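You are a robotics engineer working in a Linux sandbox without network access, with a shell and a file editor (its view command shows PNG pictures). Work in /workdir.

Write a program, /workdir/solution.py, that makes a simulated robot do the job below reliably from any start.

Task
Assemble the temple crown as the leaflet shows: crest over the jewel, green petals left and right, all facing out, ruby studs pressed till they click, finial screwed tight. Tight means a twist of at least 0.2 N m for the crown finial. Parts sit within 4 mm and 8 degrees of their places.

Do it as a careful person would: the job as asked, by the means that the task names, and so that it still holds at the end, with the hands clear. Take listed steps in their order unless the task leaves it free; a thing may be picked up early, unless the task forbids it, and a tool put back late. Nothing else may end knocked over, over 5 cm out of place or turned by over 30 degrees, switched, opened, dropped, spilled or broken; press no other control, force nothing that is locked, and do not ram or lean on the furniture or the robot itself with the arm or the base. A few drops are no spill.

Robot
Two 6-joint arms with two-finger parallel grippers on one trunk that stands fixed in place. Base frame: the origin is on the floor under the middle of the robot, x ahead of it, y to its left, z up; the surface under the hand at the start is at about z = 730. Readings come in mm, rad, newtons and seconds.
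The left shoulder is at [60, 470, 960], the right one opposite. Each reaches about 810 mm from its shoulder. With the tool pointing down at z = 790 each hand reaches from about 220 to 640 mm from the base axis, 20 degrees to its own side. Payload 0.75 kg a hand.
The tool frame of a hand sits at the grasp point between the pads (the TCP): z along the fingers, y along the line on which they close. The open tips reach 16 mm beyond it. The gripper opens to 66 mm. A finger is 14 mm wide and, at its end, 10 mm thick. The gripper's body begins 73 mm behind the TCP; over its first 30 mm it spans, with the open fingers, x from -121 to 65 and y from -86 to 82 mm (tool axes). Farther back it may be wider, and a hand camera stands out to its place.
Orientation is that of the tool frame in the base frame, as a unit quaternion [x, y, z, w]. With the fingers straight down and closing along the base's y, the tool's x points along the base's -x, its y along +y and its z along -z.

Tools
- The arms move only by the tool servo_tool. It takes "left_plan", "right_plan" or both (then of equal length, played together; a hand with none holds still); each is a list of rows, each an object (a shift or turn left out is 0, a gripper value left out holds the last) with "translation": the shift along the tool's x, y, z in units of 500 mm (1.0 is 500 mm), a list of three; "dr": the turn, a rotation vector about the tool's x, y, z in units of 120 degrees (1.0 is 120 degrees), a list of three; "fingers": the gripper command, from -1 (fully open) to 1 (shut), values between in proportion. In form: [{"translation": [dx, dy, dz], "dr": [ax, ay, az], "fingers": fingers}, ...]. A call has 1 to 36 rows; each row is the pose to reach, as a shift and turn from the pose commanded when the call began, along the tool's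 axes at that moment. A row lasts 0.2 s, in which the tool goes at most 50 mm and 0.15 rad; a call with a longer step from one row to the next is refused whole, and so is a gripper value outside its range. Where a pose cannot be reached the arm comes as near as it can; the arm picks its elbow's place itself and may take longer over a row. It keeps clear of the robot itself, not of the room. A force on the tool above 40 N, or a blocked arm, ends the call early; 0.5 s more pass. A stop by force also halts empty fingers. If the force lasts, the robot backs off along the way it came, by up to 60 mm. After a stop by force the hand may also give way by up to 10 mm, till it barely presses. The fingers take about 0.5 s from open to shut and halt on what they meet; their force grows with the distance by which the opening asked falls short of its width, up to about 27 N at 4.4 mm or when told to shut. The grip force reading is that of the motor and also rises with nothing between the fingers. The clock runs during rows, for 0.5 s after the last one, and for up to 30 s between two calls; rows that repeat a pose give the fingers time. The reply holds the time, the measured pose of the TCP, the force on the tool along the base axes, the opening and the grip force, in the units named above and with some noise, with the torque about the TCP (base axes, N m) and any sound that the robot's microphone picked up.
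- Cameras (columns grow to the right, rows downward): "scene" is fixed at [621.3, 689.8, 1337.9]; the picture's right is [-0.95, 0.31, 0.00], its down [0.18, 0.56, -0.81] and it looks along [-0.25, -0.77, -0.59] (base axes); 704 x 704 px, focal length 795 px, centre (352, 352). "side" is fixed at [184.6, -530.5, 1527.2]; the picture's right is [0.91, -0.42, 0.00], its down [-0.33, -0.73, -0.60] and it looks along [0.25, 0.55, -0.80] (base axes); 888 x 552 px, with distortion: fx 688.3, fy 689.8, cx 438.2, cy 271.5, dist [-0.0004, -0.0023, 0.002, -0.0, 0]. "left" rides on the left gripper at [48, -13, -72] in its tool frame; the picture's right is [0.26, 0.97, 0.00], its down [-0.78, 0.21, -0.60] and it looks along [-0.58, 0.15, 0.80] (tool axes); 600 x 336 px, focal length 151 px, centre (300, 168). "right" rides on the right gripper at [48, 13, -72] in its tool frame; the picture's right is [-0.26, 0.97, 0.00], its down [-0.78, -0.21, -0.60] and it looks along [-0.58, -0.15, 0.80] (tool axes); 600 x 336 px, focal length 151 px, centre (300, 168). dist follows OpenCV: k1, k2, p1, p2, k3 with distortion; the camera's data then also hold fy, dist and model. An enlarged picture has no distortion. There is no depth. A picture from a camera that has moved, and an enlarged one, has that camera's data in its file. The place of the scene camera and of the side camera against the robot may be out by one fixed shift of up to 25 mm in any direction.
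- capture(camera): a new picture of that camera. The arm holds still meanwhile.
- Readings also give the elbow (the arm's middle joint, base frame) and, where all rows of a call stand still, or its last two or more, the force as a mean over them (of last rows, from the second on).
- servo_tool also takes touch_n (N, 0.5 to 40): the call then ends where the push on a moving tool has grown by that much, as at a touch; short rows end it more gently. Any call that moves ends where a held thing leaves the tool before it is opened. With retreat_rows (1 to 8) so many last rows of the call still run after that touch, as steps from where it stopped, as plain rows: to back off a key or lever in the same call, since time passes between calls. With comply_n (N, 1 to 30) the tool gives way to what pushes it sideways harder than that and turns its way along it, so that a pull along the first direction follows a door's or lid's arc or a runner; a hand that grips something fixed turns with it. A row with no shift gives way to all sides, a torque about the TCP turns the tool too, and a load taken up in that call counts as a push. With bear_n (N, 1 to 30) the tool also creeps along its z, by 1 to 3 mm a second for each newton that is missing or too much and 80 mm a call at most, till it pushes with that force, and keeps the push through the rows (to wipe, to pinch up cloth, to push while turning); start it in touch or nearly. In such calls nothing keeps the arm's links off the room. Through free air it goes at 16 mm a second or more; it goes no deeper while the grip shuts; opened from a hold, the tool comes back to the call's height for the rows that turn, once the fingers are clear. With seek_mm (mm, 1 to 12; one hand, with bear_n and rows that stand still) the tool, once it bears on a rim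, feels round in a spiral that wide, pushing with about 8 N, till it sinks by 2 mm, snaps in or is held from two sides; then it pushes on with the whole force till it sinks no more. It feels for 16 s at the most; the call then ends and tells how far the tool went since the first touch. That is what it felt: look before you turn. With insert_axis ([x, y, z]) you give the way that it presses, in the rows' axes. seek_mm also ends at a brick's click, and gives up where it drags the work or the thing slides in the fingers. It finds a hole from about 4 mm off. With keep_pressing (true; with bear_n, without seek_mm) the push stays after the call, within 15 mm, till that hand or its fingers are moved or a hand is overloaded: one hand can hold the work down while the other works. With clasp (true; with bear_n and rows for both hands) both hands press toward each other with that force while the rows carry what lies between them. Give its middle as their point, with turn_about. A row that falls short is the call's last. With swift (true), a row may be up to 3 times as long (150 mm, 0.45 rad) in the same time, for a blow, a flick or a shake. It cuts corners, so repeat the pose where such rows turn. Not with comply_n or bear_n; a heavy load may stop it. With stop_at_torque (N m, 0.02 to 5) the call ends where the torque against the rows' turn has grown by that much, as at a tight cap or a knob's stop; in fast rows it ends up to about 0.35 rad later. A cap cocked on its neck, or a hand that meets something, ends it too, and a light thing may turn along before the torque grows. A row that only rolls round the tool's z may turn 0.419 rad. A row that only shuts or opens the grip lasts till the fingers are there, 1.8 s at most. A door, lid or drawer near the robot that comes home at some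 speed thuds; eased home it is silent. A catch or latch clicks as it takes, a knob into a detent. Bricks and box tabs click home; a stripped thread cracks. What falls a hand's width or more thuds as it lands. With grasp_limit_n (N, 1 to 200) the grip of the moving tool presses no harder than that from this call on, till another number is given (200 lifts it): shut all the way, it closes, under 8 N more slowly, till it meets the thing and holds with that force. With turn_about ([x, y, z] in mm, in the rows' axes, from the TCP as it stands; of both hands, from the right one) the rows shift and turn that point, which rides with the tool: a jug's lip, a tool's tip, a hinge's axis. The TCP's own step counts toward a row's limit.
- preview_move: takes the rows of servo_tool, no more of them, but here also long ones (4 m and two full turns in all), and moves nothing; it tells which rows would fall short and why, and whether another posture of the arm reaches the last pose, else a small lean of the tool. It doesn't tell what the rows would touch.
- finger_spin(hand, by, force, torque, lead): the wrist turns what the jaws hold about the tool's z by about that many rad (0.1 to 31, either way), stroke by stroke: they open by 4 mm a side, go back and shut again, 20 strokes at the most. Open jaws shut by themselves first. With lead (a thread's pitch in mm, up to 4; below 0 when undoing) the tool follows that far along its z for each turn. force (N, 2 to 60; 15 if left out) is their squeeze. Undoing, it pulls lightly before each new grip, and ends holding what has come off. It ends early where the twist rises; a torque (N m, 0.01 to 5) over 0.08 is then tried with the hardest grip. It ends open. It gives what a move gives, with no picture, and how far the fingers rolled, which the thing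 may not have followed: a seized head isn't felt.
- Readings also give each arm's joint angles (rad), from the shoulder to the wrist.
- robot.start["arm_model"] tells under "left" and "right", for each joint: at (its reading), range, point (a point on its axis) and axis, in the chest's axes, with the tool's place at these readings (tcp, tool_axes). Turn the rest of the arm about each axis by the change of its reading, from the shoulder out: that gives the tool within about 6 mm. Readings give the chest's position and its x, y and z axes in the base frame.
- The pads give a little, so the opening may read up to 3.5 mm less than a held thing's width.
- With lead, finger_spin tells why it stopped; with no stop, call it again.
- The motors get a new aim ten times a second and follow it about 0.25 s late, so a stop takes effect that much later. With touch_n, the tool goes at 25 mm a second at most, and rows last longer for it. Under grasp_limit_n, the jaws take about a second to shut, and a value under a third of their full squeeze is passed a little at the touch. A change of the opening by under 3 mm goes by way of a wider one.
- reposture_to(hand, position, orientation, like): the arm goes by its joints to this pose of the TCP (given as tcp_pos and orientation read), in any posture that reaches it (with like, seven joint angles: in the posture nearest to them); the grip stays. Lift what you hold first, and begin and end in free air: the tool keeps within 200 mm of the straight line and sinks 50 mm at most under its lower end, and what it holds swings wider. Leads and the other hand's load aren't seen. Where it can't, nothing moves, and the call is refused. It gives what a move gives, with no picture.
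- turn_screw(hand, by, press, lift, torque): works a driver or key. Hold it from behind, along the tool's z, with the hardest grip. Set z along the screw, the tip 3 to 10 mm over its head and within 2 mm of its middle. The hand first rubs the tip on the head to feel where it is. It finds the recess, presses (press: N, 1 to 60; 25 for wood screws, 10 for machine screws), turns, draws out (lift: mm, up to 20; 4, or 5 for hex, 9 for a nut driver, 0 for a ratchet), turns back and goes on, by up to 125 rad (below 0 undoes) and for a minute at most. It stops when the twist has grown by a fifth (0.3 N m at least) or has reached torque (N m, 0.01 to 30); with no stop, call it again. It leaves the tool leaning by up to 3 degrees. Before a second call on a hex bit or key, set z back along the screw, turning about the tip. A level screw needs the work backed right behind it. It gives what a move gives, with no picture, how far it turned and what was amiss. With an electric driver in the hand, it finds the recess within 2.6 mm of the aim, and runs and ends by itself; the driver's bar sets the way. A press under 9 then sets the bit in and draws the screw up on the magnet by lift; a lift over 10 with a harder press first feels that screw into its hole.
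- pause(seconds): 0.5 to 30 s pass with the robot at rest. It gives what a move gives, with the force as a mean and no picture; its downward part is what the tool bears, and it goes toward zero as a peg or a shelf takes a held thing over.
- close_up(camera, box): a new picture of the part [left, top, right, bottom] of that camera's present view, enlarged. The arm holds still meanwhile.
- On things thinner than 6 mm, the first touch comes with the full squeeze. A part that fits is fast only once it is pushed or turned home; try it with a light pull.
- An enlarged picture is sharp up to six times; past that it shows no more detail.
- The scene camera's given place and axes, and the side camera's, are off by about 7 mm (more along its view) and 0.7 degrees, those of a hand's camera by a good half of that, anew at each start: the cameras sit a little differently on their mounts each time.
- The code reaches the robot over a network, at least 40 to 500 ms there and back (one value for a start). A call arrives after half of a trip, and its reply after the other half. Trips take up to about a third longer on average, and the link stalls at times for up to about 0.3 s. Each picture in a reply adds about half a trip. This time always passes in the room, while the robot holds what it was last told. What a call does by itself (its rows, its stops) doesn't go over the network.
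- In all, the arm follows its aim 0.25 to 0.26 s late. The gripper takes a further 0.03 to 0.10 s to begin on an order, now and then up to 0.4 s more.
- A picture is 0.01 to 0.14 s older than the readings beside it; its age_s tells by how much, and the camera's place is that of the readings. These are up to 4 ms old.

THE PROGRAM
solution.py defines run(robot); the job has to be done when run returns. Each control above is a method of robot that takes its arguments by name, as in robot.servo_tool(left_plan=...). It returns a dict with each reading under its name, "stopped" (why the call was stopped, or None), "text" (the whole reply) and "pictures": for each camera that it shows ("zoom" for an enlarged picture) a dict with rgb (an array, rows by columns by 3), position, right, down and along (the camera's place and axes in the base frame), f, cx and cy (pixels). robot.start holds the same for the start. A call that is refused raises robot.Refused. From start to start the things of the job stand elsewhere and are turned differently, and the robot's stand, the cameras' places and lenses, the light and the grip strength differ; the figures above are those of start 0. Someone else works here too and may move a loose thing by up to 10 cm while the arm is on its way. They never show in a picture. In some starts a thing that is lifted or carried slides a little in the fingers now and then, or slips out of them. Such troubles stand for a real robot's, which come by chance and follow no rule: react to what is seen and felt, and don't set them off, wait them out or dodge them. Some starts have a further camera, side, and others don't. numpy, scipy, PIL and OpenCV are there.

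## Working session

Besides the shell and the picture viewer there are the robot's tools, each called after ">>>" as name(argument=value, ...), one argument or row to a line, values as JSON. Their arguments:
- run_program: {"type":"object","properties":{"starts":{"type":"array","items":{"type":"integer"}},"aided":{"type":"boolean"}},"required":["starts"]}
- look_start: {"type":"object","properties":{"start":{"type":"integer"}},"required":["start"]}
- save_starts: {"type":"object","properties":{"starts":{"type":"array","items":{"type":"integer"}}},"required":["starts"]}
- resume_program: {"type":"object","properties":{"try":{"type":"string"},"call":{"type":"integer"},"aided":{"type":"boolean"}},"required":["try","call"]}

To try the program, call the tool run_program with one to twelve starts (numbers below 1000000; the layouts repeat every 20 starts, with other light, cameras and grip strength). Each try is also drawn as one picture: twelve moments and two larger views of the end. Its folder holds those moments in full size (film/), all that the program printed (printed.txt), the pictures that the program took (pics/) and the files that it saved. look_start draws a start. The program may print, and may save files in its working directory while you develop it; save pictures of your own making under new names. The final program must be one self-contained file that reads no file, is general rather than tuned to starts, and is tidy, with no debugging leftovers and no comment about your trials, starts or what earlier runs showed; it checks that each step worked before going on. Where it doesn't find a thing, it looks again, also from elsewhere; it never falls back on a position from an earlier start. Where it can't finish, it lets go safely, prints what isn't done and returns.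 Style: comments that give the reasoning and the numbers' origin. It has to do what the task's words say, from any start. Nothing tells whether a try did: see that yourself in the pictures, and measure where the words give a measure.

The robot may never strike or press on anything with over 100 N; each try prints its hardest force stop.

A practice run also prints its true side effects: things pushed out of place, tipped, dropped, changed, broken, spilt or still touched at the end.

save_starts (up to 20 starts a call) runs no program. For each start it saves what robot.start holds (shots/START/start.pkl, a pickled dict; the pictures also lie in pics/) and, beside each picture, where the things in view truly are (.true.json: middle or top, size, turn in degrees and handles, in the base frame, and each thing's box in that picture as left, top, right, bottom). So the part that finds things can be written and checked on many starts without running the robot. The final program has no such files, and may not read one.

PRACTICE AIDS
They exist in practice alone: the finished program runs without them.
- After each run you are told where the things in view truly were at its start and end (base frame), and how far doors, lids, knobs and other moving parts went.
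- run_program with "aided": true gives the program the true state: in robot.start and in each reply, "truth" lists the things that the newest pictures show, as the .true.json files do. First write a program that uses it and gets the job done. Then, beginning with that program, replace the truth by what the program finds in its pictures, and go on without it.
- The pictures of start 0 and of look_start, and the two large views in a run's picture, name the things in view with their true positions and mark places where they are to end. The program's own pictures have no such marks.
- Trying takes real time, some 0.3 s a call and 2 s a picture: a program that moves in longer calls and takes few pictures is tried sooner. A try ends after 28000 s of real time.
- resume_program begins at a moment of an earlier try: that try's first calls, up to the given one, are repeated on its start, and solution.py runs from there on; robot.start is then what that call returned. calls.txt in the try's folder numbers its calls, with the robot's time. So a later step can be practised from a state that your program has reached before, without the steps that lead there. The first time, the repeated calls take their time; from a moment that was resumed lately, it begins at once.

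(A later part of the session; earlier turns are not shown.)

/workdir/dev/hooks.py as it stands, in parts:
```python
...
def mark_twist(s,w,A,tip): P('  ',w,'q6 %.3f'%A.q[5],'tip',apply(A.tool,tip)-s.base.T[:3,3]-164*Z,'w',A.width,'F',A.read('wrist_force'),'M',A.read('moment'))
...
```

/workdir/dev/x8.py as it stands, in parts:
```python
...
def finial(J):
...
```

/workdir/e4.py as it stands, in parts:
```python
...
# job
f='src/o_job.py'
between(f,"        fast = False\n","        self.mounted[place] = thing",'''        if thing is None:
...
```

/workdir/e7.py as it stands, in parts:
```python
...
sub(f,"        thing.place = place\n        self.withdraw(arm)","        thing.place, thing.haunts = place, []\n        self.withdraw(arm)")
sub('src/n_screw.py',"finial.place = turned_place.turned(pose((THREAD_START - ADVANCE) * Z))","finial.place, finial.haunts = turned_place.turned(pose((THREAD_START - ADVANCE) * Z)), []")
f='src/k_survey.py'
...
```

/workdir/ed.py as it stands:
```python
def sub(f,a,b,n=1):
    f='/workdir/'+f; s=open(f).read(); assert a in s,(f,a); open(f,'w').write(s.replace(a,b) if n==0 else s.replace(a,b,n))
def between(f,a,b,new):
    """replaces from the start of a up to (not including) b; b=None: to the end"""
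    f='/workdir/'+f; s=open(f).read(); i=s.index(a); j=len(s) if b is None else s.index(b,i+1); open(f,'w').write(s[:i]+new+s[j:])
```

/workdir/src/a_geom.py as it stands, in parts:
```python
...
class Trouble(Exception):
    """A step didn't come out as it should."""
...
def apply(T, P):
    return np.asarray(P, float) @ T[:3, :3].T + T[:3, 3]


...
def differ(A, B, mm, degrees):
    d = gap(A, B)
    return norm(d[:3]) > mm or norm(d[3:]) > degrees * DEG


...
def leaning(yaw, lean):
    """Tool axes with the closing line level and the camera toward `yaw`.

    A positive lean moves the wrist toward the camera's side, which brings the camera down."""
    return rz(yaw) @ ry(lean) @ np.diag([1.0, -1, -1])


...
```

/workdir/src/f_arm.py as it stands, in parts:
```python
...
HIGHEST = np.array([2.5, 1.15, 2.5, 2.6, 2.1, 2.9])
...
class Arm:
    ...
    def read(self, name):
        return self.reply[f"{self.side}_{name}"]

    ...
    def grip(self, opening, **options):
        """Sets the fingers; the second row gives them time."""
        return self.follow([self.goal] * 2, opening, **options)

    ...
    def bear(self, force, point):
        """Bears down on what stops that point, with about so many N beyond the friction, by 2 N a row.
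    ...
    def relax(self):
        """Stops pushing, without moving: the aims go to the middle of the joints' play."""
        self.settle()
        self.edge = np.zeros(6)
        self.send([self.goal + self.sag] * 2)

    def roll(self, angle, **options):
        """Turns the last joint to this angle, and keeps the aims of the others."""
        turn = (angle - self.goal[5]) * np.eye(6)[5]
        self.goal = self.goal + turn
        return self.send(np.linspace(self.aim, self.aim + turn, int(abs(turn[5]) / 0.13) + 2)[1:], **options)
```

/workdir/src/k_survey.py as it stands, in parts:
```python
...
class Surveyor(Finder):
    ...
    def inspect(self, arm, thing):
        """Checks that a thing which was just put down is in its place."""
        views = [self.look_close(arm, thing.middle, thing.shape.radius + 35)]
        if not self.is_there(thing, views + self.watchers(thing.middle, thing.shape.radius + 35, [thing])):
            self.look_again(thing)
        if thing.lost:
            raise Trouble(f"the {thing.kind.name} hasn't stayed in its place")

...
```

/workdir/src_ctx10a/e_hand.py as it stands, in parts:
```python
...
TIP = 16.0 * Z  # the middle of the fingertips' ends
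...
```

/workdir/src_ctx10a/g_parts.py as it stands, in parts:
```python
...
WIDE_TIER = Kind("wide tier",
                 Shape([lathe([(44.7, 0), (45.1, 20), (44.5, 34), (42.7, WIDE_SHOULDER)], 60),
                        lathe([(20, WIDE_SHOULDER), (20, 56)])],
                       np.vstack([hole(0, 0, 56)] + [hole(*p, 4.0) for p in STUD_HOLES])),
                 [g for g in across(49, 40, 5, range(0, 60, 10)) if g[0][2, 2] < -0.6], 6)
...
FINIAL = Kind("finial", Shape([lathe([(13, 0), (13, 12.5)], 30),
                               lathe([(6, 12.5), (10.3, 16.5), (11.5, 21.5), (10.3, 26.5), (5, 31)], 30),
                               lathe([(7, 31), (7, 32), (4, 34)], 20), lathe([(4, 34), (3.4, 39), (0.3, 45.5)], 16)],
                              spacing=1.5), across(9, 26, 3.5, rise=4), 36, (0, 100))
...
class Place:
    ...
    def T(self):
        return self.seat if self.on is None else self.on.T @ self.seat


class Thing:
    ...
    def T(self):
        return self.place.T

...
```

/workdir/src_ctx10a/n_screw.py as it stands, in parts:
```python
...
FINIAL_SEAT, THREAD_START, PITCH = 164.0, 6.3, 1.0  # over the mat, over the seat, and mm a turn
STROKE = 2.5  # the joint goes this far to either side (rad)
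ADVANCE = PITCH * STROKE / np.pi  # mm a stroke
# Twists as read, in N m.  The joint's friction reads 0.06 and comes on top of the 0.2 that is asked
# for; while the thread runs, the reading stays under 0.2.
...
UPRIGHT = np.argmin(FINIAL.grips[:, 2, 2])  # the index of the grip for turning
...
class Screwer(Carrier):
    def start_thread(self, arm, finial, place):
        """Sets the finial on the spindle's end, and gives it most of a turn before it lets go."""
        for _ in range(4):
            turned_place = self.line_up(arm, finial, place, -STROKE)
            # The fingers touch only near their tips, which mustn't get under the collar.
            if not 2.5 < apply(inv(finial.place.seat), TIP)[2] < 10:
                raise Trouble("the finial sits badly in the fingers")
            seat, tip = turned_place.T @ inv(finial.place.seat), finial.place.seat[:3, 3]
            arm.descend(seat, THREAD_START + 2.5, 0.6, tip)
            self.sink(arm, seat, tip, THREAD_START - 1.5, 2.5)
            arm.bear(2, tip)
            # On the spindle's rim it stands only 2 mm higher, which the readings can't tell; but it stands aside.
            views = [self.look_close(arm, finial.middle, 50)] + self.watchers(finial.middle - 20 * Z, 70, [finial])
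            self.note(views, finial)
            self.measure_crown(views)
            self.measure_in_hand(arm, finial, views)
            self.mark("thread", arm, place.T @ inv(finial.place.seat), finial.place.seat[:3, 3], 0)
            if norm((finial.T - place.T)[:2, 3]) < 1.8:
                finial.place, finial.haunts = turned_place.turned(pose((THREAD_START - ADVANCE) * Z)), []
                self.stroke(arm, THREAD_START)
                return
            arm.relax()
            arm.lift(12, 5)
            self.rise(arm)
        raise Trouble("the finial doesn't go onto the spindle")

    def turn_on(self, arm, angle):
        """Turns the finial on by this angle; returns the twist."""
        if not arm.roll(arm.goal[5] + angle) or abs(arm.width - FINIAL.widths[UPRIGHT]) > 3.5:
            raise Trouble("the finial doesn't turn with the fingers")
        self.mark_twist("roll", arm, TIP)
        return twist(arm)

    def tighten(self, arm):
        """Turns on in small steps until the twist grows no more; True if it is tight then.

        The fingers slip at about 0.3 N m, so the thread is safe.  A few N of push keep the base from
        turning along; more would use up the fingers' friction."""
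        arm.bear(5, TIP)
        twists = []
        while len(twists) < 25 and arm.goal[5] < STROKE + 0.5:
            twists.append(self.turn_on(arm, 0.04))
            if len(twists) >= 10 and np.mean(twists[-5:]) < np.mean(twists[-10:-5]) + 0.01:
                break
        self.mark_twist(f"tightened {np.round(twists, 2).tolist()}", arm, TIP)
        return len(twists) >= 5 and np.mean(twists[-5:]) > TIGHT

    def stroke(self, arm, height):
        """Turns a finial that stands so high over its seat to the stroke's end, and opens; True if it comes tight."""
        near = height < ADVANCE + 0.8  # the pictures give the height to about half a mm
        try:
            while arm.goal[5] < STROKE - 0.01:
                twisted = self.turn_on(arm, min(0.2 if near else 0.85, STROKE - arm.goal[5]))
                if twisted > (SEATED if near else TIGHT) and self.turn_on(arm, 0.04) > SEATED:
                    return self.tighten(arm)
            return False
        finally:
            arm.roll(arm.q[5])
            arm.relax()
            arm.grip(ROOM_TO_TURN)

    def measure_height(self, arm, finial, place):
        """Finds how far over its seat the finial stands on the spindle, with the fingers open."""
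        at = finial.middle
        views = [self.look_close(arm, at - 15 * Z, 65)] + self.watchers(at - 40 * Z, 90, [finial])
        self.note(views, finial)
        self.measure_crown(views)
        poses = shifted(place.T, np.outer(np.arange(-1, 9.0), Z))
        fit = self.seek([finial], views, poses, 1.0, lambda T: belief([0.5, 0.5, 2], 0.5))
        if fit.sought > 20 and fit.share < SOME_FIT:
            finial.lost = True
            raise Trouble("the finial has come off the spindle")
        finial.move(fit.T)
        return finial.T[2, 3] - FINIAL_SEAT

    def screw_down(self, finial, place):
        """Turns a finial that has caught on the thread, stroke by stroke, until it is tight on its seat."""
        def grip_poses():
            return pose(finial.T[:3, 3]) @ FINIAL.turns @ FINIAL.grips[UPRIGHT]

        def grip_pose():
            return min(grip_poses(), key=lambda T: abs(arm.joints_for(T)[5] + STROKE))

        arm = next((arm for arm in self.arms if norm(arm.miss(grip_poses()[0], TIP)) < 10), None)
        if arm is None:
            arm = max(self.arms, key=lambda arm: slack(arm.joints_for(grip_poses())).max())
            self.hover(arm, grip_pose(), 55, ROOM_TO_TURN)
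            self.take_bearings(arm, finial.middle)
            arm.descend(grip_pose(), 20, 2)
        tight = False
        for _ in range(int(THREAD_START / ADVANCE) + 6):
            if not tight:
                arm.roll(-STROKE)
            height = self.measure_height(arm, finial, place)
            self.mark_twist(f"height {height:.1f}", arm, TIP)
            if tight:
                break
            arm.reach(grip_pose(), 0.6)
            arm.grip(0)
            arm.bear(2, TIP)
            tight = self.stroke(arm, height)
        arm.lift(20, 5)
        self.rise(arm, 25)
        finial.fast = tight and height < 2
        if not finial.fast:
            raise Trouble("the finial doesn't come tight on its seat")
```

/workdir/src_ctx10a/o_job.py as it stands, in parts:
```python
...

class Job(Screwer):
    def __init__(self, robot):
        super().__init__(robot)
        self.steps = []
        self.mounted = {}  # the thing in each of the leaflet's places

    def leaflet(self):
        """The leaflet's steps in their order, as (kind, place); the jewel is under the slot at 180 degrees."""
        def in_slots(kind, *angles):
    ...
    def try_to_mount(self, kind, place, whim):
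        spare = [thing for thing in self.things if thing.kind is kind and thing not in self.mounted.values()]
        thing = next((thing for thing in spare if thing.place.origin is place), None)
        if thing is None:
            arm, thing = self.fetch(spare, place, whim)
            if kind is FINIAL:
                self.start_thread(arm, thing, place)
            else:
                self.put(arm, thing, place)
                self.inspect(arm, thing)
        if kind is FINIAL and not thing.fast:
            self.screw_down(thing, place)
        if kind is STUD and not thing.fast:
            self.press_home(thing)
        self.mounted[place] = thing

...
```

```bash
cd /workdir; python3 - <<'E'
from ed import *
F='src/n_screw.py'
between(F,"# Twists as read","    def start_thread",'''COLLAR = FINIAL.widths[0]
ROOM_TO_TURN = COLLAR + 10  # the fingers' opening while they go back
# With a weak grip the fingers slip round the collar at 0.15 N m, and the base turns on the mat at
# about as much.  A push cures both, so the tips are set where they can bear on the collar's upper edge.
TURNING = grip(13 * Z, leaning(0.0, 0.0), 0)
# Twists in N m beyond the reading while the thread runs, which is the joint's friction and 0.03 for
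# the thread.  A reading strays by 0.02.
SEATED, TIGHT, AMPLE = 0.09, 0.21, 0.25


class Screwer(Carrier):
    def __init__(self, robot):
        super().__init__(robot)
        self.running = []  # the twists that were read while the thread ran

''')
sub(F,"                self.stroke(arm, THREAD_START)\n","                self.stroke(arm, finial)\n")
between(F,"    def turn_on","    def measure_height",'''    def turn_on(self, arm, angle):
        """Turns the finial on by this angle; returns the twist as read."""
        if not arm.roll(arm.goal[5] + angle) or not COLLAR - 5 < arm.width < COLLAR + 2:
            raise Trouble("the finial doesn't turn with the fingers")
        self.mark_twist("roll", arm, TIP)
        return arm.read("moment")[2]

    def tighten(self, arm, finial):
        """Turns a seated finial on in steps that add 0.02 N m each; True if it comes tight."""
        for force in (12, 17, 23):  # this reads up to 30 N, and calls are stopped at 40
            if arm.push < force + 1:
                arm.bear(force, TIP)
        twists, most = [], 0.0
        while most < AMPLE and len(twists) < 30:
            twists.append(self.turn_on(arm, 0.06) - np.median(self.running))
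            # Fingers that have slid down the collar rub on the small tier, which reads as a twist too.
            if arm.goal[5] > HIGHEST[5] or apply(arm.tool, TIP)[2] < finial.T[2, 3] + 5:
                return False
            most = max(most, sum(twists[-3:]) / 3)
        self.mark_twist(f"tightened {np.round(twists, 2).tolist()} {np.median(self.running)}", arm, TIP)
        return most > TIGHT

    def stroke(self, arm, finial):
        """Turns the finial on to the stroke's end or until it is tight, and opens; True if it is tight."""
        height = finial.T[2, 3] - FINIAL_SEAT
        near = height < ADVANCE + 0.8  # the pictures give the height to about half a mm
        arm.bear(12 if near else 2, TIP)
        try:
            for step in [0.06] + [0.2] * 24 if near else [STROKE / 3] * 6:
                twist = self.turn_on(arm, step)
                if not near:
                    self.running.append(twist)
                if twist > np.median(self.running) + SEATED:
                    return height < 3 and self.tighten(arm, finial)
            return False
        finally:
            arm.roll(arm.q[5])
            arm.relax()
            arm.grip(ROOM_TO_TURN)

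''')
sub(F,"FINIAL.turns @ FINIAL.grips[UPRIGHT]","FINIAL.turns @ TURNING")
sub(F,"TIP)) < 10), None)","TIP)) < 15), None)")
sub(F,"""            arm.bear(2, TIP)
            tight = self.stroke(arm, height)""","""            tight = self.stroke(arm, finial)""")
F='src/o_job.py'
sub(F,"class Job(Screwer):",'''def is_askew(thing, place):
    """Whether a wide tier is turned by more than 5 of the 8 degrees that are allowed."""
    return thing.kind is WIDE_TIER and all(differ(thing.T, T, np.inf, 5) for T in place.T @ thing.kind.turns)


class Job(Screwer):''')
sub(F,"if thing.place.origin is place), None)","if thing.place.origin is place and not is_askew(thing, place)), None)")
sub(F,"""                self.inspect(arm, thing)
""","""                self.inspect(arm, thing)
        if is_askew(thing, place):
            raise Trouble(f"the {kind.name} is turned")
""")
E
sed -n '/def leave/,$p' src/o_job.py; cat t64a.txt t64b.txt
```

```text
    def leave(self):
        """Lets go of everything and takes the hands away."""
        for action in (self.free_hands, self.free_hands, lambda: [self.park(arm) for arm in self.arms]):
            try:
                action()
            except Trouble as trouble:
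                print(f"Trouble in leaving: {trouble}.")


def run(robot):
    job = None
    try:
        job = Job(robot)
        job.assemble()
        print("The crown is assembled.")
    except (Trouble, robot.Refused) as trouble:
        undone = [kind.name for kind, place in job.steps if place not in job.mounted] if job and job.steps else ["all"]
        print(f"Not finished: {trouble}.  Still to be put on: {', '.join(undone)}.")
    if job:
        job.leave()
22 328 green 2 v ok True tilt 1 true 1 e 0.5 [-0.9 -0.1 -3.5] [-0.4  1.   0.6] 1.3s
22 531 ruby 3 v ok True tilt 8 true None e -1.0 [-0.4  2.   0.6] [8.1 1.9 0.1] 2.2s
22 621 ruby 3 v ok True tilt 7 true None e -1.0 [-1.7  1.5  0.3] [3.9 6.  0.1] 2.3s
22 698 ruby 2 v ok True tilt 21 true 17 e 1.1 [ 0.1 -2.9  0.6] [-21.8  -0.6  -0.2] 4.1s
22 847 ruby 1 v ok True tilt 3 true 2 e 2.6 [0.1 0.1 2.6] [-2.5 -0.2 -0.1] 0.5s
22 886 round 2 v ok True tilt 3 true 4 e 1.1 [-2.2  3.5  1.6] [ 1.   2.4 -0.2] 1.1s
38 234 red 1 v ok True tilt 5 true 21 e 2.9 [-1.9  0.5 -0.8] [3.1 3.3 1.8] 0.4s
38 257 red 1 v ok True tilt 1 true 19 e 1.6 [-0.2  0.3 -0.2] [1.2 0.  0.5] 0.5s
37 521 ruby 2 v ok True tilt 7 true None e -1.0 [0.  2.5 1.6] [8.  0.7 0.3] 1.1s
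37 598 ruby 2 v ok True tilt 4 true 0 e 1.3 [0.1 0.2 0.8] [-3.5  2.2 -0.1] 1.3s
37 636 ruby 1 v ok True tilt 17 true 13 e 0.7 [ 0.2 -2.6 -0.1] [-16.8  -0.4  -0.1] 2.5s
37 646 ruby 1 v ok True tilt 25 true 20 e 0.9 [ 4.8 -1.   0.2] [ -7.9 -24.5  -0.3] 2.2s
37 686 ruby 1 v ok True tilt 4 true 0 e 0.9 [ 0.1 -1.5  0.6] [-4. -0.  0.] 0.6s
37 764 round 2 v ok True tilt 3 true 1 e 2.3 [-0.5 -1.6  2.4] [0.9 1.5 0.1] 1.3s
```

```bash
cd /workdir && ls && wc -l src/* && cat build.sh && ps aux | grep -c "t64" && tail -n 30 t64a.txt t64b.txt
```

```text
__pycache__
ba.py
build.sh
dev
e1.py
e2.py
e3.py
e4.py
e5.py
e6.py
e7.py
ed.py
em.py
em2.py
ex.py
fixed.pkl
grid.py
lifts.npy
m1.py
m2.py
mont.py
pics
runs
sc0.npy
shots
solution.py
src
src_ctx10a
src_ctx6
src_ctx8
src_ctx9
start0
summ.py
t1.py
t10.py
t11.py
t12.py
t13.py
t14.py
t15.py
t16.py
t17.py
t18.py
t2.py
t20.py
t21.py
t22.py
t23.py
t24.py
t25.py
t26.py
t27.py
t28.py
t29.py
t3.py
t30.py
t31.py
t32.py
t33.py
t34.py
t35.py
t36.py
t37.py
t38.py
t4.py
t40.py
t41.py
t42.py
t43.py
t5.py
t50.py
t51.py
t52.py
t53.py
t54.py
t54.txt
t55.py
t56.py
t57.py
t6.py
t60.py
t60a.txt
t60b.txt
t61.py
t62.py
t63.py
t64.py
t64a.txt
t64b.txt
t7.py
t8.py
t9.py
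v
vis.py
   126 src/a_geom.py
   246 src/b_vision.py
   107 src/c_shape.py
   111 src/d_tray.py
    24 src/e_hand.py
   325 src/f_arm.py
   150 src/g_parts.py
   156 src/h_plan.py
   196 src/i_room.py
   167 src/j_finder.py
   162 src/k_survey.py
   224 src/l_handling.py
   127 src/m_carry.py
   133 src/n_screw.py
   119 src/o_job.py
  2373 total
#!/bin/bash
# build.sh [tail file]: concatenates the sources (and a development tail) into solution.py
cd /workdir
python3 - "$@" <<'P'
import sys,glob
parts=[open(f).read().strip('\n') for f in sorted(glob.glob('src/[a-z]_*.py'))+sys.argv[1:]]
open('solution.py','w').write('\n\n\n'.join(parts)+'\n')
P
python3 -m py_compile solution.py
3
==> t64a.txt <==
22 328 green 2 v ok True tilt 1 true 1 e 0.5 [-0.9 -0.1 -3.5] [-0.4  1.   0.6] 1.3s
22 531 ruby 3 v ok True tilt 8 true None e -1.0 [-0.4  2.   0.6] [8.1 1.9 0.1] 2.2s
22 621 ruby 3 v ok True tilt 7 true None e -1.0 [-1.7  1.5  0.3] [3.9 6.  0.1] 2.3s
22 698 ruby 2 v ok True tilt 21 true 17 e 1.1 [ 0.1 -2.9  0.6] [-21.8  -0.6  -0.2] 4.1s
22 847 ruby 1 v ok True tilt 3 true 2 e 2.6 [0.1 0.1 2.6] [-2.5 -0.2 -0.1] 0.5s
22 886 round 2 v ok True tilt 3 true 4 e 1.1 [-2.2  3.5  1.6] [ 1.   2.4 -0.2] 1.1s
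22 1036 finial 1 v ok True tilt 3 true None e -1.0 [ 2.6 -0.7 -3.6] [ 2.1 -0.7  0. ] 2.8s
23 639 ruby 2 v ok True tilt 10 true None e -1.0 [-0.2  1.3  0.6] [9.9 0.5 0. ] 1.0s

==> t64b.txt <==
38 234 red 1 v ok True tilt 5 true 21 e 2.9 [-1.9  0.5 -0.8] [3.1 3.3 1.8] 0.4s
38 257 red 1 v ok True tilt 1 true 19 e 1.6 [-0.2  0.3 -0.2] [1.2 0.  0.5] 0.5s
37 521 ruby 2 v ok True tilt 7 true None e -1.0 [0.  2.5 1.6] [8.  0.7 0.3] 1.1s
37 598 ruby 2 v ok True tilt 4 true 0 e 1.3 [0.1 0.2 0.8] [-3.5  2.2 -0.1] 1.3s
37 636 ruby 1 v ok True tilt 17 true 13 e 0.7 [ 0.2 -2.6 -0.1] [-16.8  -0.4  -0.1] 2.5s
37 646 ruby 1 v ok True tilt 25 true 20 e 0.9 [ 4.8 -1.   0.2] [ -7.9 -24.5  -0.3] 2.2s
37 686 ruby 1 v ok True tilt 4 true 0 e 0.9 [ 0.1 -1.5  0.6] [-4. -0.  0.] 0.6s
37 764 round 2 v ok True tilt 3 true 1 e 2.3 [-0.5 -1.6  2.4] [0.9 1.5 0.1] 1.3s
```

```bash
cd /workdir && cat src/o_job.py src/n_screw.py
```

```text
# ---------------------------------------------------------------------------------------------
# The job
# ---------------------------------------------------------------------------------------------

ATTEMPTS = 6


def is_askew(thing, place):
    """Whether a wide tier is turned by more than 5 of the 8 degrees that are allowed."""
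    return thing.kind is WIDE_TIER and all(differ(thing.T, T, np.inf, 5) for T in place.T @ thing.kind.turns)


class Job(Screwer):
    def __init__(self, robot):
        super().__init__(robot)
        self.steps = []
        self.mounted = {}  # the thing in each of the leaflet's places

    def leaflet(self):
        """The leaflet's steps in their order, as (kind, place); the jewel is under the slot at 180 degrees."""
        def in_slots(kind, *angles):
            return [(kind, Place(self.base, slot(degrees), 15)) for degrees in angles]

        def on_spindle(kind, height, **more):
            return [(kind, Place(self.base, pose(height * Z), SPINDLE_TOP - height, **more))]

        wide = next(thing for thing in self.things if thing.kind is WIDE_TIER)
        return (in_slots(CREST, 180) + in_slots(RED_PETAL, 45, 135, 315, 225) + in_slots(GREEN_PETAL, 90, 270)
                + on_spindle(WIDE_TIER, BASE_TOP) + [(STUD, Place(wide, pose(hole), 7)) for hole in STUD_HOLES]
                + on_spindle(ROUND_TIER, 92) + on_spindle(RING, 124) + on_spindle(SMALL_TIER, 137)
                + on_spindle(FINIAL, FINIAL_SEAT, lean=3 * DEG) + in_slots(HALO, 0))

    def free_hands(self):
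        """Takes the hands up from wherever a step broke off, and puts down what they hold."""
        for arm in sorted(self.arms, key=lambda arm: arm is self.offering):
            if not self.parked(arm):
                if arm.push > CONTACT:
                    arm.relax()
                self.rise(arm)
        self.end_offer()
        for arm in self.arms:
            for thing in self.held_by(arm):
                self.check_hold(arm, thing)
                self.set_down(arm, thing)

    def try_to_mount(self, kind, place, whim):
        spare = [thing for thing in self.things if thing.kind is kind and thing not in self.mounted.values()]
        thing = next((thing for thing in spare if thing.place.origin is place and not is_askew(thing, place)), None)
        if thing is None:
            arm, thing = self.fetch(spare, place, whim)
            if kind is FINIAL:
                self.start_thread(arm, thing, place)
            else:
                self.put(arm, thing, place)
                self.inspect(arm, thing)
        if is_askew(thing, place):
            raise Trouble(f"the {kind.name} is turned")
        if kind is FINIAL and not thing.fast:
            self.screw_down(thing, place)
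        if kind is STUD and not thing.fast:
            self.press_home(thing)
        self.mounted[place] = thing

    def mount(self, kind, place):
        for attempt in range(ATTEMPTS):
            try:
                if attempt:
                    self.free_hands()
                self.survey()
                return self.try_to_mount(kind, place, 3.0 * attempt)
            except Trouble as trouble:
                print(f"Trouble with the {kind.name}: {trouble}.")
        raise Trouble(f"the {kind.name} isn't on after {ATTEMPTS} attempts")

    def check_crown(self):
        """Looks the whole crown over; what isn't in its place any more no longer counts as mounted."""
        views = self.views_around(self.base.T[:3, 3] + 90 * Z, 125, self.crown())
        self.measure_crown(views)
        for place, thing in list(self.mounted.items()):
            seen = self.seen_in_place(thing, views)
            if not seen and seen is not None:
                self.look_again(thing)
            if thing.lost:
                del self.mounted[place]

    def assemble(self):
        self.calibrate()
        self.take_stock()
        self.steps = self.leaflet()
        for _ in range(2):
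            for kind, place in self.steps:
                if place not in self.mounted:
                    self.mount(kind, place)
                    self.step_done(kind)
            self.check_crown()
            if len(self.mounted) == len(self.steps):
                return
        raise Trouble("a part has come out of its place again")

    def leave(self):
        """Lets go of everything and takes the hands away."""
        for action in (self.free_hands, self.free_hands, lambda: [self.park(arm) for arm in self.arms]):
            try:
                action()
            except Trouble as trouble:
                print(f"Trouble in leaving: {trouble}.")


def run(robot):
    job = None
    try:
        job = Job(robot)
        job.assemble()
        print("The crown is assembled.")
    except (Trouble, robot.Refused) as trouble:
        undone = [kind.name for kind, place in job.steps if place not in job.mounted] if job and job.steps else ["all"]
        print(f"Not finished: {trouble}.  Still to be put on: {', '.join(undone)}.")
    if job:
        job.leave()
# ---------------------------------------------------------------------------------------------
# The finial.  Only the last joint turns it: then the rest of the arm stands still, and the base,
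# which slides at 3 N, isn't dragged about.
# ---------------------------------------------------------------------------------------------

FINIAL_SEAT, THREAD_START, PITCH = 164.0, 6.3, 1.0  # over the mat, over the seat, and mm a turn
STROKE = 2.5  # the joint goes this far to either side (rad)
ADVANCE = PITCH * STROKE / np.pi  # mm a stroke
COLLAR = FINIAL.widths[0]
ROOM_TO_TURN = COLLAR + 10  # the fingers' opening while they go back
# With a weak grip the fingers slip round the collar at 0.15 N m, and the base turns on the mat at
# about as much.  A push cures both, so the tips are set where they can bear on the collar's upper edge.
TURNING = grip(13 * Z, leaning(0.0, 0.0), 0)
# Twists in N m beyond the reading while the thread runs, which is the joint's friction and 0.03 for
# the thread.  A reading strays by 0.02.
SEATED, TIGHT, AMPLE = 0.09, 0.21, 0.25


class Screwer(Carrier):
    def __init__(self, robot):
        super().__init__(robot)
        self.running = []  # the twists that were read while the thread ran

    def start_thread(self, arm, finial, place):
        """Sets the finial on the spindle's end, and gives it most of a turn before it lets go."""
        for _ in range(4):
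            turned_place = self.line_up(arm, finial, place, -STROKE)
            # The fingers touch only near their tips, which mustn't get under the collar.
            if not 2.5 < apply(inv(finial.place.seat), TIP)[2] < 10:
                raise Trouble("the finial sits badly in the fingers")
            seat, tip = turned_place.T @ inv(finial.place.seat), finial.place.seat[:3, 3]
            arm.descend(seat, THREAD_START + 2.5, 0.6, tip)
            self.sink(arm, seat, tip, THREAD_START - 1.5, 2.5)
            arm.bear(2, tip)
            # On the spindle's rim it stands only 2 mm higher, which the readings can't tell; but it stands aside.
            views = [self.look_close(arm, finial.middle, 50)] + self.watchers(finial.middle - 20 * Z, 70, [finial])
            self.note(views, finial)
            self.measure_crown(views)
            self.measure_in_hand(arm, finial, views)
            self.mark("thread", arm, place.T @ inv(finial.place.seat), finial.place.seat[:3, 3], 0)
            if norm((finial.T - place.T)[:2, 3]) < 1.8:
                finial.place, finial.haunts = turned_place.turned(pose((THREAD_START - ADVANCE) * Z)), []
                self.stroke(arm, finial)
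                return
            arm.relax()
            arm.lift(12, 5)
            self.rise(arm)
        raise Trouble("the finial doesn't go onto the spindle")

    def turn_on(self, arm, angle):
        """Turns the finial on by this angle; returns the twist as read."""
        if not arm.roll(arm.goal[5] + angle) or not COLLAR - 5 < arm.width < COLLAR + 2:
            raise Trouble("the finial doesn't turn with the fingers")
        self.mark_twist("roll", arm, TIP)
        return arm.read("moment")[2]

    def tighten(self, arm, finial):
        """Turns a seated finial on in steps that add 0.02 N m each; True if it comes tight."""
        for force in (12, 17, 23):  # this reads up to 30 N, and calls are stopped at 40
            if arm.push < force + 1:
                arm.bear(force, TIP)
        twists, most = [], 0.0
        while most < AMPLE and len(twists) < 30:
            twists.append(self.turn_on(arm, 0.06) - np.median(self.running))
            # Fingers that have slid down the collar rub on the small tier, which reads as a twist too.
            if arm.goal[5] > HIGHEST[5] or apply(arm.tool, TIP)[2] < finial.T[2, 3] + 5:
                return False
            most = max(most, sum(twists[-3:]) / 3)
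        self.mark_twist(f"tightened {np.round(twists, 2).tolist()} {np.median(self.running)}", arm, TIP)
        return most > TIGHT

    def stroke(self, arm, finial):
        """Turns the finial on to the stroke's end or until it is tight, and opens; True if it is tight."""
        height = finial.T[2, 3] - FINIAL_SEAT
        near = height < ADVANCE + 0.8  # the pictures give the height to about half a mm
        arm.bear(12 if near else 2, TIP)
        try:
            for step in [0.06] + [0.2] * 24 if near else [STROKE / 3] * 6:
                twist = self.turn_on(arm, step)
                if not near:
                    self.running.append(twist)
                if twist > np.median(self.running) + SEATED:
                    return height < 3 and self.tighten(arm, finial)
            return False
        finally:
            arm.roll(arm.q[5])
            arm.relax()
            arm.grip(ROOM_TO_TURN)

    def measure_height(self, arm, finial, place):
        """Finds how far over its seat the finial stands on the spindle, with the fingers open."""
        at = finial.middle
        views = [self.look_close(arm, at - 15 * Z, 65)] + self.watchers(at - 40 * Z, 90, [finial])
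        self.note(views, finial)
        self.measure_crown(views)
        poses = shifted(place.T, np.outer(np.arange(-1, 9.0), Z))
        fit = self.seek([finial], views, poses, 1.0, lambda T: belief([0.5, 0.5, 2], 0.5))
        if fit.sought > 20 and fit.share < SOME_FIT:
            finial.lost = True
            raise Trouble("the finial has come off the spindle")
        finial.move(fit.T)
        return finial.T[2, 3] - FINIAL_SEAT

    def screw_down(self, finial, place):
        """Turns a finial that has caught on the thread, stroke by stroke, until it is tight on its seat."""
        def grip_poses():
            return pose(finial.T[:3, 3]) @ FINIAL.turns @ TURNING

        def grip_pose():
            return min(grip_poses(), key=lambda T: abs(arm.joints_for(T)[5] + STROKE))

        arm = next((arm for arm in self.arms if norm(arm.miss(grip_poses()[0], TIP)) < 15), None)
        if arm is None:
            arm = max(self.arms, key=lambda arm: slack(arm.joints_for(grip_poses())).max())
            self.hover(arm, grip_pose(), 55, ROOM_TO_TURN)
            self.take_bearings(arm, finial.middle)
            arm.descend(grip_pose(), 20, 2)
        tight = False
        for _ in range(int(THREAD_START / ADVANCE) + 6):
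            if not tight:
                arm.roll(-STROKE)
            height = self.measure_height(arm, finial, place)
            self.mark_twist(f"height {height:.1f}", arm, TIP)
            if tight:
                break
            arm.reach(grip_pose(), 0.6)
            arm.grip(0)
            tight = self.stroke(arm, finial)
        arm.lift(20, 5)
        self.rise(arm, 25)
        finial.fast = tight and height < 2
        if not finial.fast:
            raise Trouble("the finial doesn't come tight on its seat")
```

```bash
cd /workdir && cat src/l_handling.py src/m_carry.py
```

```text
# ---------------------------------------------------------------------------------------------
# Taking and putting
# ---------------------------------------------------------------------------------------------

# Offsets of the tries at a mouth, which takes a part from about 1.5 mm off.  A try that fails may
# turn the part in the fingers, so each group of tries follows a new measurement.
PECKS = [np.zeros((1, 3)), np.zeros((1, 3)), 1.7 * heading(np.array([0, 180, 90, 270]) * DEG),
         2.8 * heading(np.array([45, 225, 135, 315]) * DEG)]


class Handler(Surveyor):
    def take(self, arm, thing, index, turn):
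        """Picks a thing up by the grip of this index, with the yaw `turn` among those that look the same."""
        kind = thing.kind
        hold, width = kind.grips[index], kind.widths[index]
        thing.place = thing.place.turned(kind.turns[turn])
        planned = thing.T
        self.hover(arm, thing.T @ hold, 45, float(opening_for(width, TAKING)))
        self.take_bearings(arm, thing.middle)
        self.confirm(arm, thing)
        if differ(planned, thing.T, 12, 20):
            raise Trouble(f"the {kind.name} has been moved")
        top = apply(thing.T, thing.shape.points)[:, 2].max()
        arm.descend(thing.T @ hold, min(top - apply(thing.T @ hold, TIP)[2] + 10, 26), 3)
        self.confirm(arm, thing)
        T, place = thing.T @ hold, thing.place
        arm.reach(T, 1.0)
        arm.grip(0)
        # The pads give, so the opening reads up to 3.5 mm less than the width.
        if not max(width - 5, width / 3) < arm.width < width + 2:
            self.withdraw(arm)
            raise Trouble(f"the fingers didn't close on the {kind.name}")
        arm.gripped, thing.hold, thing.haunts, thing.fast = arm.width, hold, [place], False
        thing.place = Place(arm, small(gap(pose(), inv(arm.tool) @ T) * [1, 0, 1, 0, 1, 0]) @ inv(hold))
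        if self.offering:
            self.offering.grip(float(opening_for(self.offering.width + 3, TAKING)))
        if not arm.lift(place.depth + 10, 4):
            self.let_go(arm, thing, place)
            raise Trouble(f"the {kind.name} is stuck")
        self.rise(arm)
        self.end_offer()
        self.check_hold(arm, thing)

    def check_hold(self, arm, thing):
        if arm.width < arm.gripped / 2:
            thing.place, thing.lost = Place(None, thing.T), True
            raise Trouble(f"the {thing.kind.name} has slipped out of the fingers")

    def offer(self, arm, thing, q):
        """Holds the thing up for the other hand to take."""
        self.park(self.other(arm))
        self.travel(arm, q)
        self.check_hold(arm, thing)
        self.offering = arm

    def end_offer(self):
        """The hand on top leaves first."""
        if self.offering:
            self.park(self.other(self.offering))
            giver, self.offering = self.offering, None
            self.park(giver)

    def access_as_held(self, arm, thing, place):
        """Where the real grip doesn't serve, the planned one stands in if they differ as a measurement errs."""
        real = inv(thing.place.seat)
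        for hold in (real, thing.hold):
            access = Access([arm], self.relief(), thing.kind.held(hold, arm.width + 2), place, PUTTING)
            if np.isfinite(access.cost[0, 0]) or differ(thing.hold, real, 4, 7):
                break
        return access

    def present(self, arm, thing):
        """Shows the thing to a fixed camera from the fingers' side, where a swing can't be mistaken."""
        self.rise(arm)
        q = arm.goal + self.rng.normal(size=(1500, 6)) * [0.25, 0.2, 0.3, 0.4, 0.4, 1.5]
        T, points = arm.tool_at(q), apply(thing.place.seat, thing.shape.points)
        usable = (slack(q) > 0.1) & (T[:, 2, 2] < -0.6) & (self.passage(arm).grade(q) == len(Passage.ASIDE))

        def shown(q, view):
            P = apply(arm.tool_at(q), points)
            hidden = [shape.hides(S, view.eye, P) for _, shape, S in arm.solids(q, arm.width)]
            return (view.sees(P, 30) & ~np.any(hidden, 0)).mean() - 0.05 * norm(q - arm.goal)

        choices = [(q[i], view) for view in self.cameras.values() for i in
                   np.flatnonzero(usable & (np.abs((unit(view.eye - T[:, :3, 3]) * T[:, :3, 1]).sum(1)) > 0.6))[:40]]
        if choices:
            self.travel(arm, max(choices, key=lambda choice: shown(*choice))[0])
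            self.check_hold(arm, thing)
            radius = thing.shape.radius + 30
            views = [self.look_close(arm, thing.middle, radius)] + self.watchers(thing.middle, radius, [thing])
            self.note(views, thing)
            self.measure_in_hand(arm, thing, views, True)

    def line_up(self, arm, thing, place, roll=None):
        """Holds the thing just over its place and measures both; returns the place in the yaw to use.
        roll: the angle that the last joint is to have, for a round thing."""
        presented = False
        for _ in range(4):
            access = self.access_as_held(arm, thing, place)
            if np.isinf(access.cost[0, 0]):
                break
            turn = access.turn[0, 0]
            if roll is not None:
                turn = np.abs(arm.joints_for(place.T @ thing.kind.turns @ inv(thing.place.seat))[:, 5] - roll).argmin()
            turned_place = place.turned(thing.kind.turns[turn])
            planned = turned_place.T @ inv(thing.place.seat)
            self.hover(arm, planned, place.depth + 35)
            self.check_hold(arm, thing)
            thing.haunts = [turned_place]
            self.take_bearings(arm, place.T[:3, 3])
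            arm.descend(planned, place.depth + 15, 3)
            self.check_hold(arm, thing)
            at = apply(thing.T, thing.shape.low[2] * Z)
            views = [self.look_close(arm, at, thing.shape.radius + 30)] + self.watchers(at, 70, [thing])
            self.note(views, thing)
            if place.on is not None:
                self.measure_crown(views)
            if not self.measure_in_hand(arm, thing, views) and not presented:
                self.present(arm, thing)
                presented = True
            elif differ(planned, turned_place.T @ inv(thing.place.seat), 6, 8):
                self.rise(arm)
            else:
                return turned_place
        raise Trouble(f"the {thing.kind.name} sits askew in the fingers")

    def sink(self, arm, seat, tip, height, stride):
        """Lowers the tool until the tip is so high over its seat; False if it is held up on the way."""
        for _ in range(60):
            left = arm.miss(seat, tip)[2] - height
            if left < 0.3:
                return True
            if arm.push > CONTACT:
                break
            arm.glide(shifted(arm.tool_at(arm.goal), -np.clip(left + 0.5, 2, stride) * Z), 3)
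        return False

    def enter(self, arm, seat, tip, depth):
        """Feels the tip into a mouth that is so high over its seat."""
        arm.descend(seat, depth + 1.8, 0.6, tip)
        # On the mouth's chamfer it takes a few N more to make the arm give way sideways.
        if not self.sink(arm, seat, tip, depth - 4, 2.5):
            arm.bear(6, tip)
            self.mark("nudge", arm, seat, tip, 5)
        # A part that swings over in the fingers lets the hand down, too, but pushes it aside.
        miss = arm.miss(seat, tip)
        return miss[2] < depth - 3 and norm(miss[:2]) < 4 or snapped(arm.heard)

    def insert(self, arm, thing, place):
        """Gets the thing started in its place; returns that, the tool's pose there and the thing's tip."""
        for offsets in PECKS:
            turned_place = self.line_up(arm, thing, place)
            seat, tip = turned_place.T @ inv(thing.place.seat), apply(thing.place.seat, thing.shape.low[2] * Z)
            for offset in offsets:
                if not place.depth or self.enter(arm, shifted(seat, offset), tip, place.depth):
                    return turned_place, seat, tip
                arm.relax()
                arm.lift(12, 5)
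                self.check_hold(arm, thing)
            self.present(arm, thing)
        raise Trouble(f"the {thing.kind.name} doesn't go in")

    def put(self, arm, thing, place):
        arm.heard.clear()
        place, seat, tip = self.insert(arm, thing, place)
        if not place.depth:
            arm.descend(seat, 3, 1.5, tip)
        for force in (3, 6, 9, 12):
            self.sink(arm, seat, tip, 1, 12)
            arm.bear(force, tip)
            self.mark("press", arm, seat, tip, force)
            if arm.miss(seat, tip)[2] < 3.5 and arm.push > CONTACT - 1.5 or snapped(arm.heard):
                break
        else:
            raise Trouble(f"the {thing.kind.name} doesn't go down to its seat")
        if thing.kind is STUD and place.on is not None:
            self.snap(arm, tip)
        self.let_go(arm, thing, place)
        thing.fast = snapped(arm.heard)

    def snap(self, arm, point):
        """Presses harder and harder until a stud is heard to snap in; most do at under 10 N."""
        for force in (7, 12, 17, 22):
            if not snapped(arm.heard):
                arm.bear(force, point)

    def press_home(self, stud):
        """Presses a stud that stands in its hole down with the shut fingertips."""
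        pusher = Kind("fingertips", STUD.shape, across(STUD.shape.high[2], 0.0, 0), 36)
        access = Access(self.arms, self.relief(stud), pusher, stud.place, 0)
        i, index = np.unravel_index(access.cost.argmin(), access.cost.shape)
        if np.isinf(access.cost[i, index]):
            raise Trouble("no hand can press on the ruby stud")
        arm, hold = self.arms[i], pusher.turns[access.turn[i, index]] @ pusher.grips[index]
        self.hover(arm, stud.T @ hold, 45, 20)
        self.take_bearings(arm, stud.middle)
        self.confirm(arm, stud)
        arm.grip(0)
        arm.descend(stud.T @ hold, 7, 0.8)
        arm.heard.clear()
        self.sink(arm, stud.T @ hold, TIP, -3, 2.5)
        self.snap(arm, TIP)
        stud.fast = snapped(arm.heard)
        self.mark("pushed", arm, stud.T @ hold, TIP, stud.fast)
        arm.relax()
        arm.lift(20, 5)
        self.rise(arm, 25)
        if not stud.fast:
            raise Trouble("the ruby stud doesn't click")

    def let_go(self, arm, thing, place):
        arm.relax()
        thing.place, thing.haunts = place, []
        self.withdraw(arm)

    def withdraw(self, arm):
        arm.grip(float(opening_for(arm.width + 2, LEAVING)))
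        arm.lift(20, 5)
        self.rise(arm, 25)


def snapped(sounds):
    """Whether a stud is fast after these sounds: it snaps in, and pops out."""
    return [sound for sound in sounds if sound in ("snap", "click", "pop")][-1:] in (["snap"], ["click"])
# ---------------------------------------------------------------------------------------------
# Ways from here to there.  Where no one grip serves at both ends, the part is put down on the
# way and taken anew; one that is upside down or lies on its side is handed from hand to hand.
# ---------------------------------------------------------------------------------------------

STOP_COST, OFFER_COST = 6.0, 14.0  # on the scale of Access, where a tight squeeze costs 8


class Carrier(Handler):
    def vacant(self, place, but):
        return all(other is but or other.lost or norm(other.T[:2, 3] - place.T[:2, 3]) > 8
                   or abs(other.T[2, 3] - place.T[2, 3]) > 25 for other in self.things)

    def stops(self, thing):
        """The places where this thing can wait, upright."""
        if thing.kind in LEAVES:
            places = PETAL_RACKS + [CREST_RACK]
            if len(self.crown()) < 8:  # later the wide tier is in the way
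                places += [Place(self.base, slot(degrees), 15) for degrees in range(0, 360, 45)]
            return [place.turned(pose(R=rz(yaw))) for place in places if self.vacant(place, thing) for yaw in (0, np.pi)]
        if thing.kind is STUD:
            return [place for place in STUD_RACKS if self.vacant(place, thing)]
        return [Place(None, pose(spot)) for spot in self.free_spots(thing)]

    def free_spots(self, thing):
        """Spots on the mat with room for the thing and the fingers, all round the crown."""
        spots = grid((MAT[0] + 25, MAT[1] - 25), (-300, 300), 10.0).reshape(-1, 3)
        room = int(max(thing.shape.high[:2]) + 22)
        spots = spots[self.relief(thing).rise(pose(spots), np.zeros((1, 3)), [room])[0] <= 0]
        chosen = []
        for spot in sorted(spots, key=lambda spot: norm(spot - self.base.T[:3, 3])):
            if len(chosen) < 14 and all(norm(spot - other) > 45 for other in chosen):
                chosen.append(spot)
        return chosen

    def set_down(self, arm, thing):
        """Frees the hand: at a stop if its grip serves at one, else onto the mat just as the thing is held."""
        R = thing.T[:3, :3]
        level = [Place(None, pose(spot - (thing.shape.points @ R[2]).min() * Z, rz(yaw * DEG) @ R), lean=np.pi / 2)
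                 for spot in self.free_spots(thing) for yaw in range(0, 360, 60)]
        for places in (self.stops(thing), level):
            costs = [self.access_as_held(arm, thing, place).cost[0, 0] + self.rng.uniform(0, 2) for place in places]
            if np.isfinite(costs).any():
                self.put(arm, thing, places[np.argmin(costs)])
                thing.lost = places is level  # it may topple
                return
        raise Trouble(f"there is no place to put the {thing.kind.name} down")

    def onward(self, thing, target):
        """(access, cost from there on) for the target and for each stop on the way to it."""
        relief = self.relief(thing)
        goal = Access(self.arms, relief, thing.kind, target, PUTTING)
        stops = [Access(self.arms, relief, thing.kind, place, TAKING) for place in self.stops(thing)]
        ways = [(goal, 0.0)]
        for _ in range(2):
            ways = ways[:1] + [(stop, STOP_COST + min(best_carry(stop, access)[0] + cost for access, cost in ways))
                               for stop in stops]
        return ways

    def offer_for(self, thing, source, ways):
        """The best way of holding the thing up for the other hand: cost, arm's and grip's index, joints."""
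        kind, best = thing.kind, (np.inf,)
        middle = (self.arms[0].root[:3, 3] + self.arms[1].root[:3, 3]) / 2
        spots = pose(middle + box((220, 300), (-80, 0, 80), (40, 100)))
        T = (spots[:, None] @ pose(R=rz(np.arange(0, 360, 15) * DEG))).reshape(-1, 4, 4)
        for flat in np.argsort(source.cost, axis=None)[:12]:
            i, index = np.unravel_index(flat, source.cost.shape)
            giver, width = self.arms[i], kind.widths[index]
            q = giver.joints_for(T @ kind.grips[index])
            passage = Passage(giver, self.relief(thing), width, [])
            room = np.where(passage.grade(q) == len(Passage.ASIDE), slack(q), -1)
            for k in np.argsort(-room)[:3]:
                cost = source.cost[i, index] + OFFER_COST + 3 * ramp(room[k], 0.5, 0)
                if room[k] > 0.05 and cost < best[0]:
                    relief = self.relief(thing, more=[solid[1:] for solid in giver.solids(q[k], width)])
                    taking = Access(self.arms, relief, kind, Place(None, T[k]), TAKING)
                    taking.cost[i] = np.inf
                    cost += min(best_carry(taking, access)[0] + rest for access, rest in ways)
                    best = min(best, (cost, i, index, q[k]), key=lambda way: way[0])
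        return best

    def source(self, thing):
        more = [solid[1:] for solid in self.offering.solids(self.offering.q, self.offering.width)] if self.offering else []
        return Access(self.arms, self.relief(thing, more=more), thing.kind, thing.place, TAKING)

    def next_leg(self, things, target, whim):
        """The cheapest start toward the target for any of these things, which are alike:
        thing, arm, grip's index, yaw's index, and the place to put it or the joints to offer it at.
        whim: how much chance adds to the costs, so that what has failed is tried in another way."""
        sources, legs = [self.source(thing) for thing in things], []
        for source in sources:
            source.cost += self.rng.uniform(0, whim, source.cost.shape)

        def consider(thing, source, ways):
            for access, rest in ways:
                cost, i, index = best_carry(source, access)
                legs.append((cost + rest, thing, self.arms[i], index, source.turn[i, index], access.place))

        for thing, source in zip(things, sources):
            consider(thing, source, [(Access(self.arms, self.relief(thing), thing.kind, target, PUTTING), 0)])
        if min(leg[0] for leg in legs) > STOP_COST:
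            for thing, source in zip(things, sources):
                ways = self.onward(thing, target)
                consider(thing, source, ways)
                if min(leg[0] for leg in legs) > OFFER_COST + 6 and not self.offering:
                    cost, *way = self.offer_for(thing, source, ways)
                    if way:
                        legs.append((cost, thing, self.arms[way[0]], way[1], source.turn[way[0], way[1]], way[2]))
        best = min(legs, key=lambda leg: leg[0])
        if np.isinf(best[0]):
            raise Trouble(f"no hand can get the {things[0].kind.name} to its place")
        self.chosen(best)
        return best[1:]

    def fetch(self, things, target, whim):
        """Returns an arm and the one of these things that it holds by a grip that serves at the target."""
        for _ in range(5):
            thing, arm, index, turn, end = self.next_leg(things, target, whim)
            self.take(arm, thing, index, turn)
            if end is target:
                return arm, thing
            if isinstance(end, Place):
                self.put(arm, thing, end)
            else:
                self.offer(arm, thing, end)
            things = [thing]
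        raise Trouble(f"the {things[0].kind.name} gets no nearer to its place")
```

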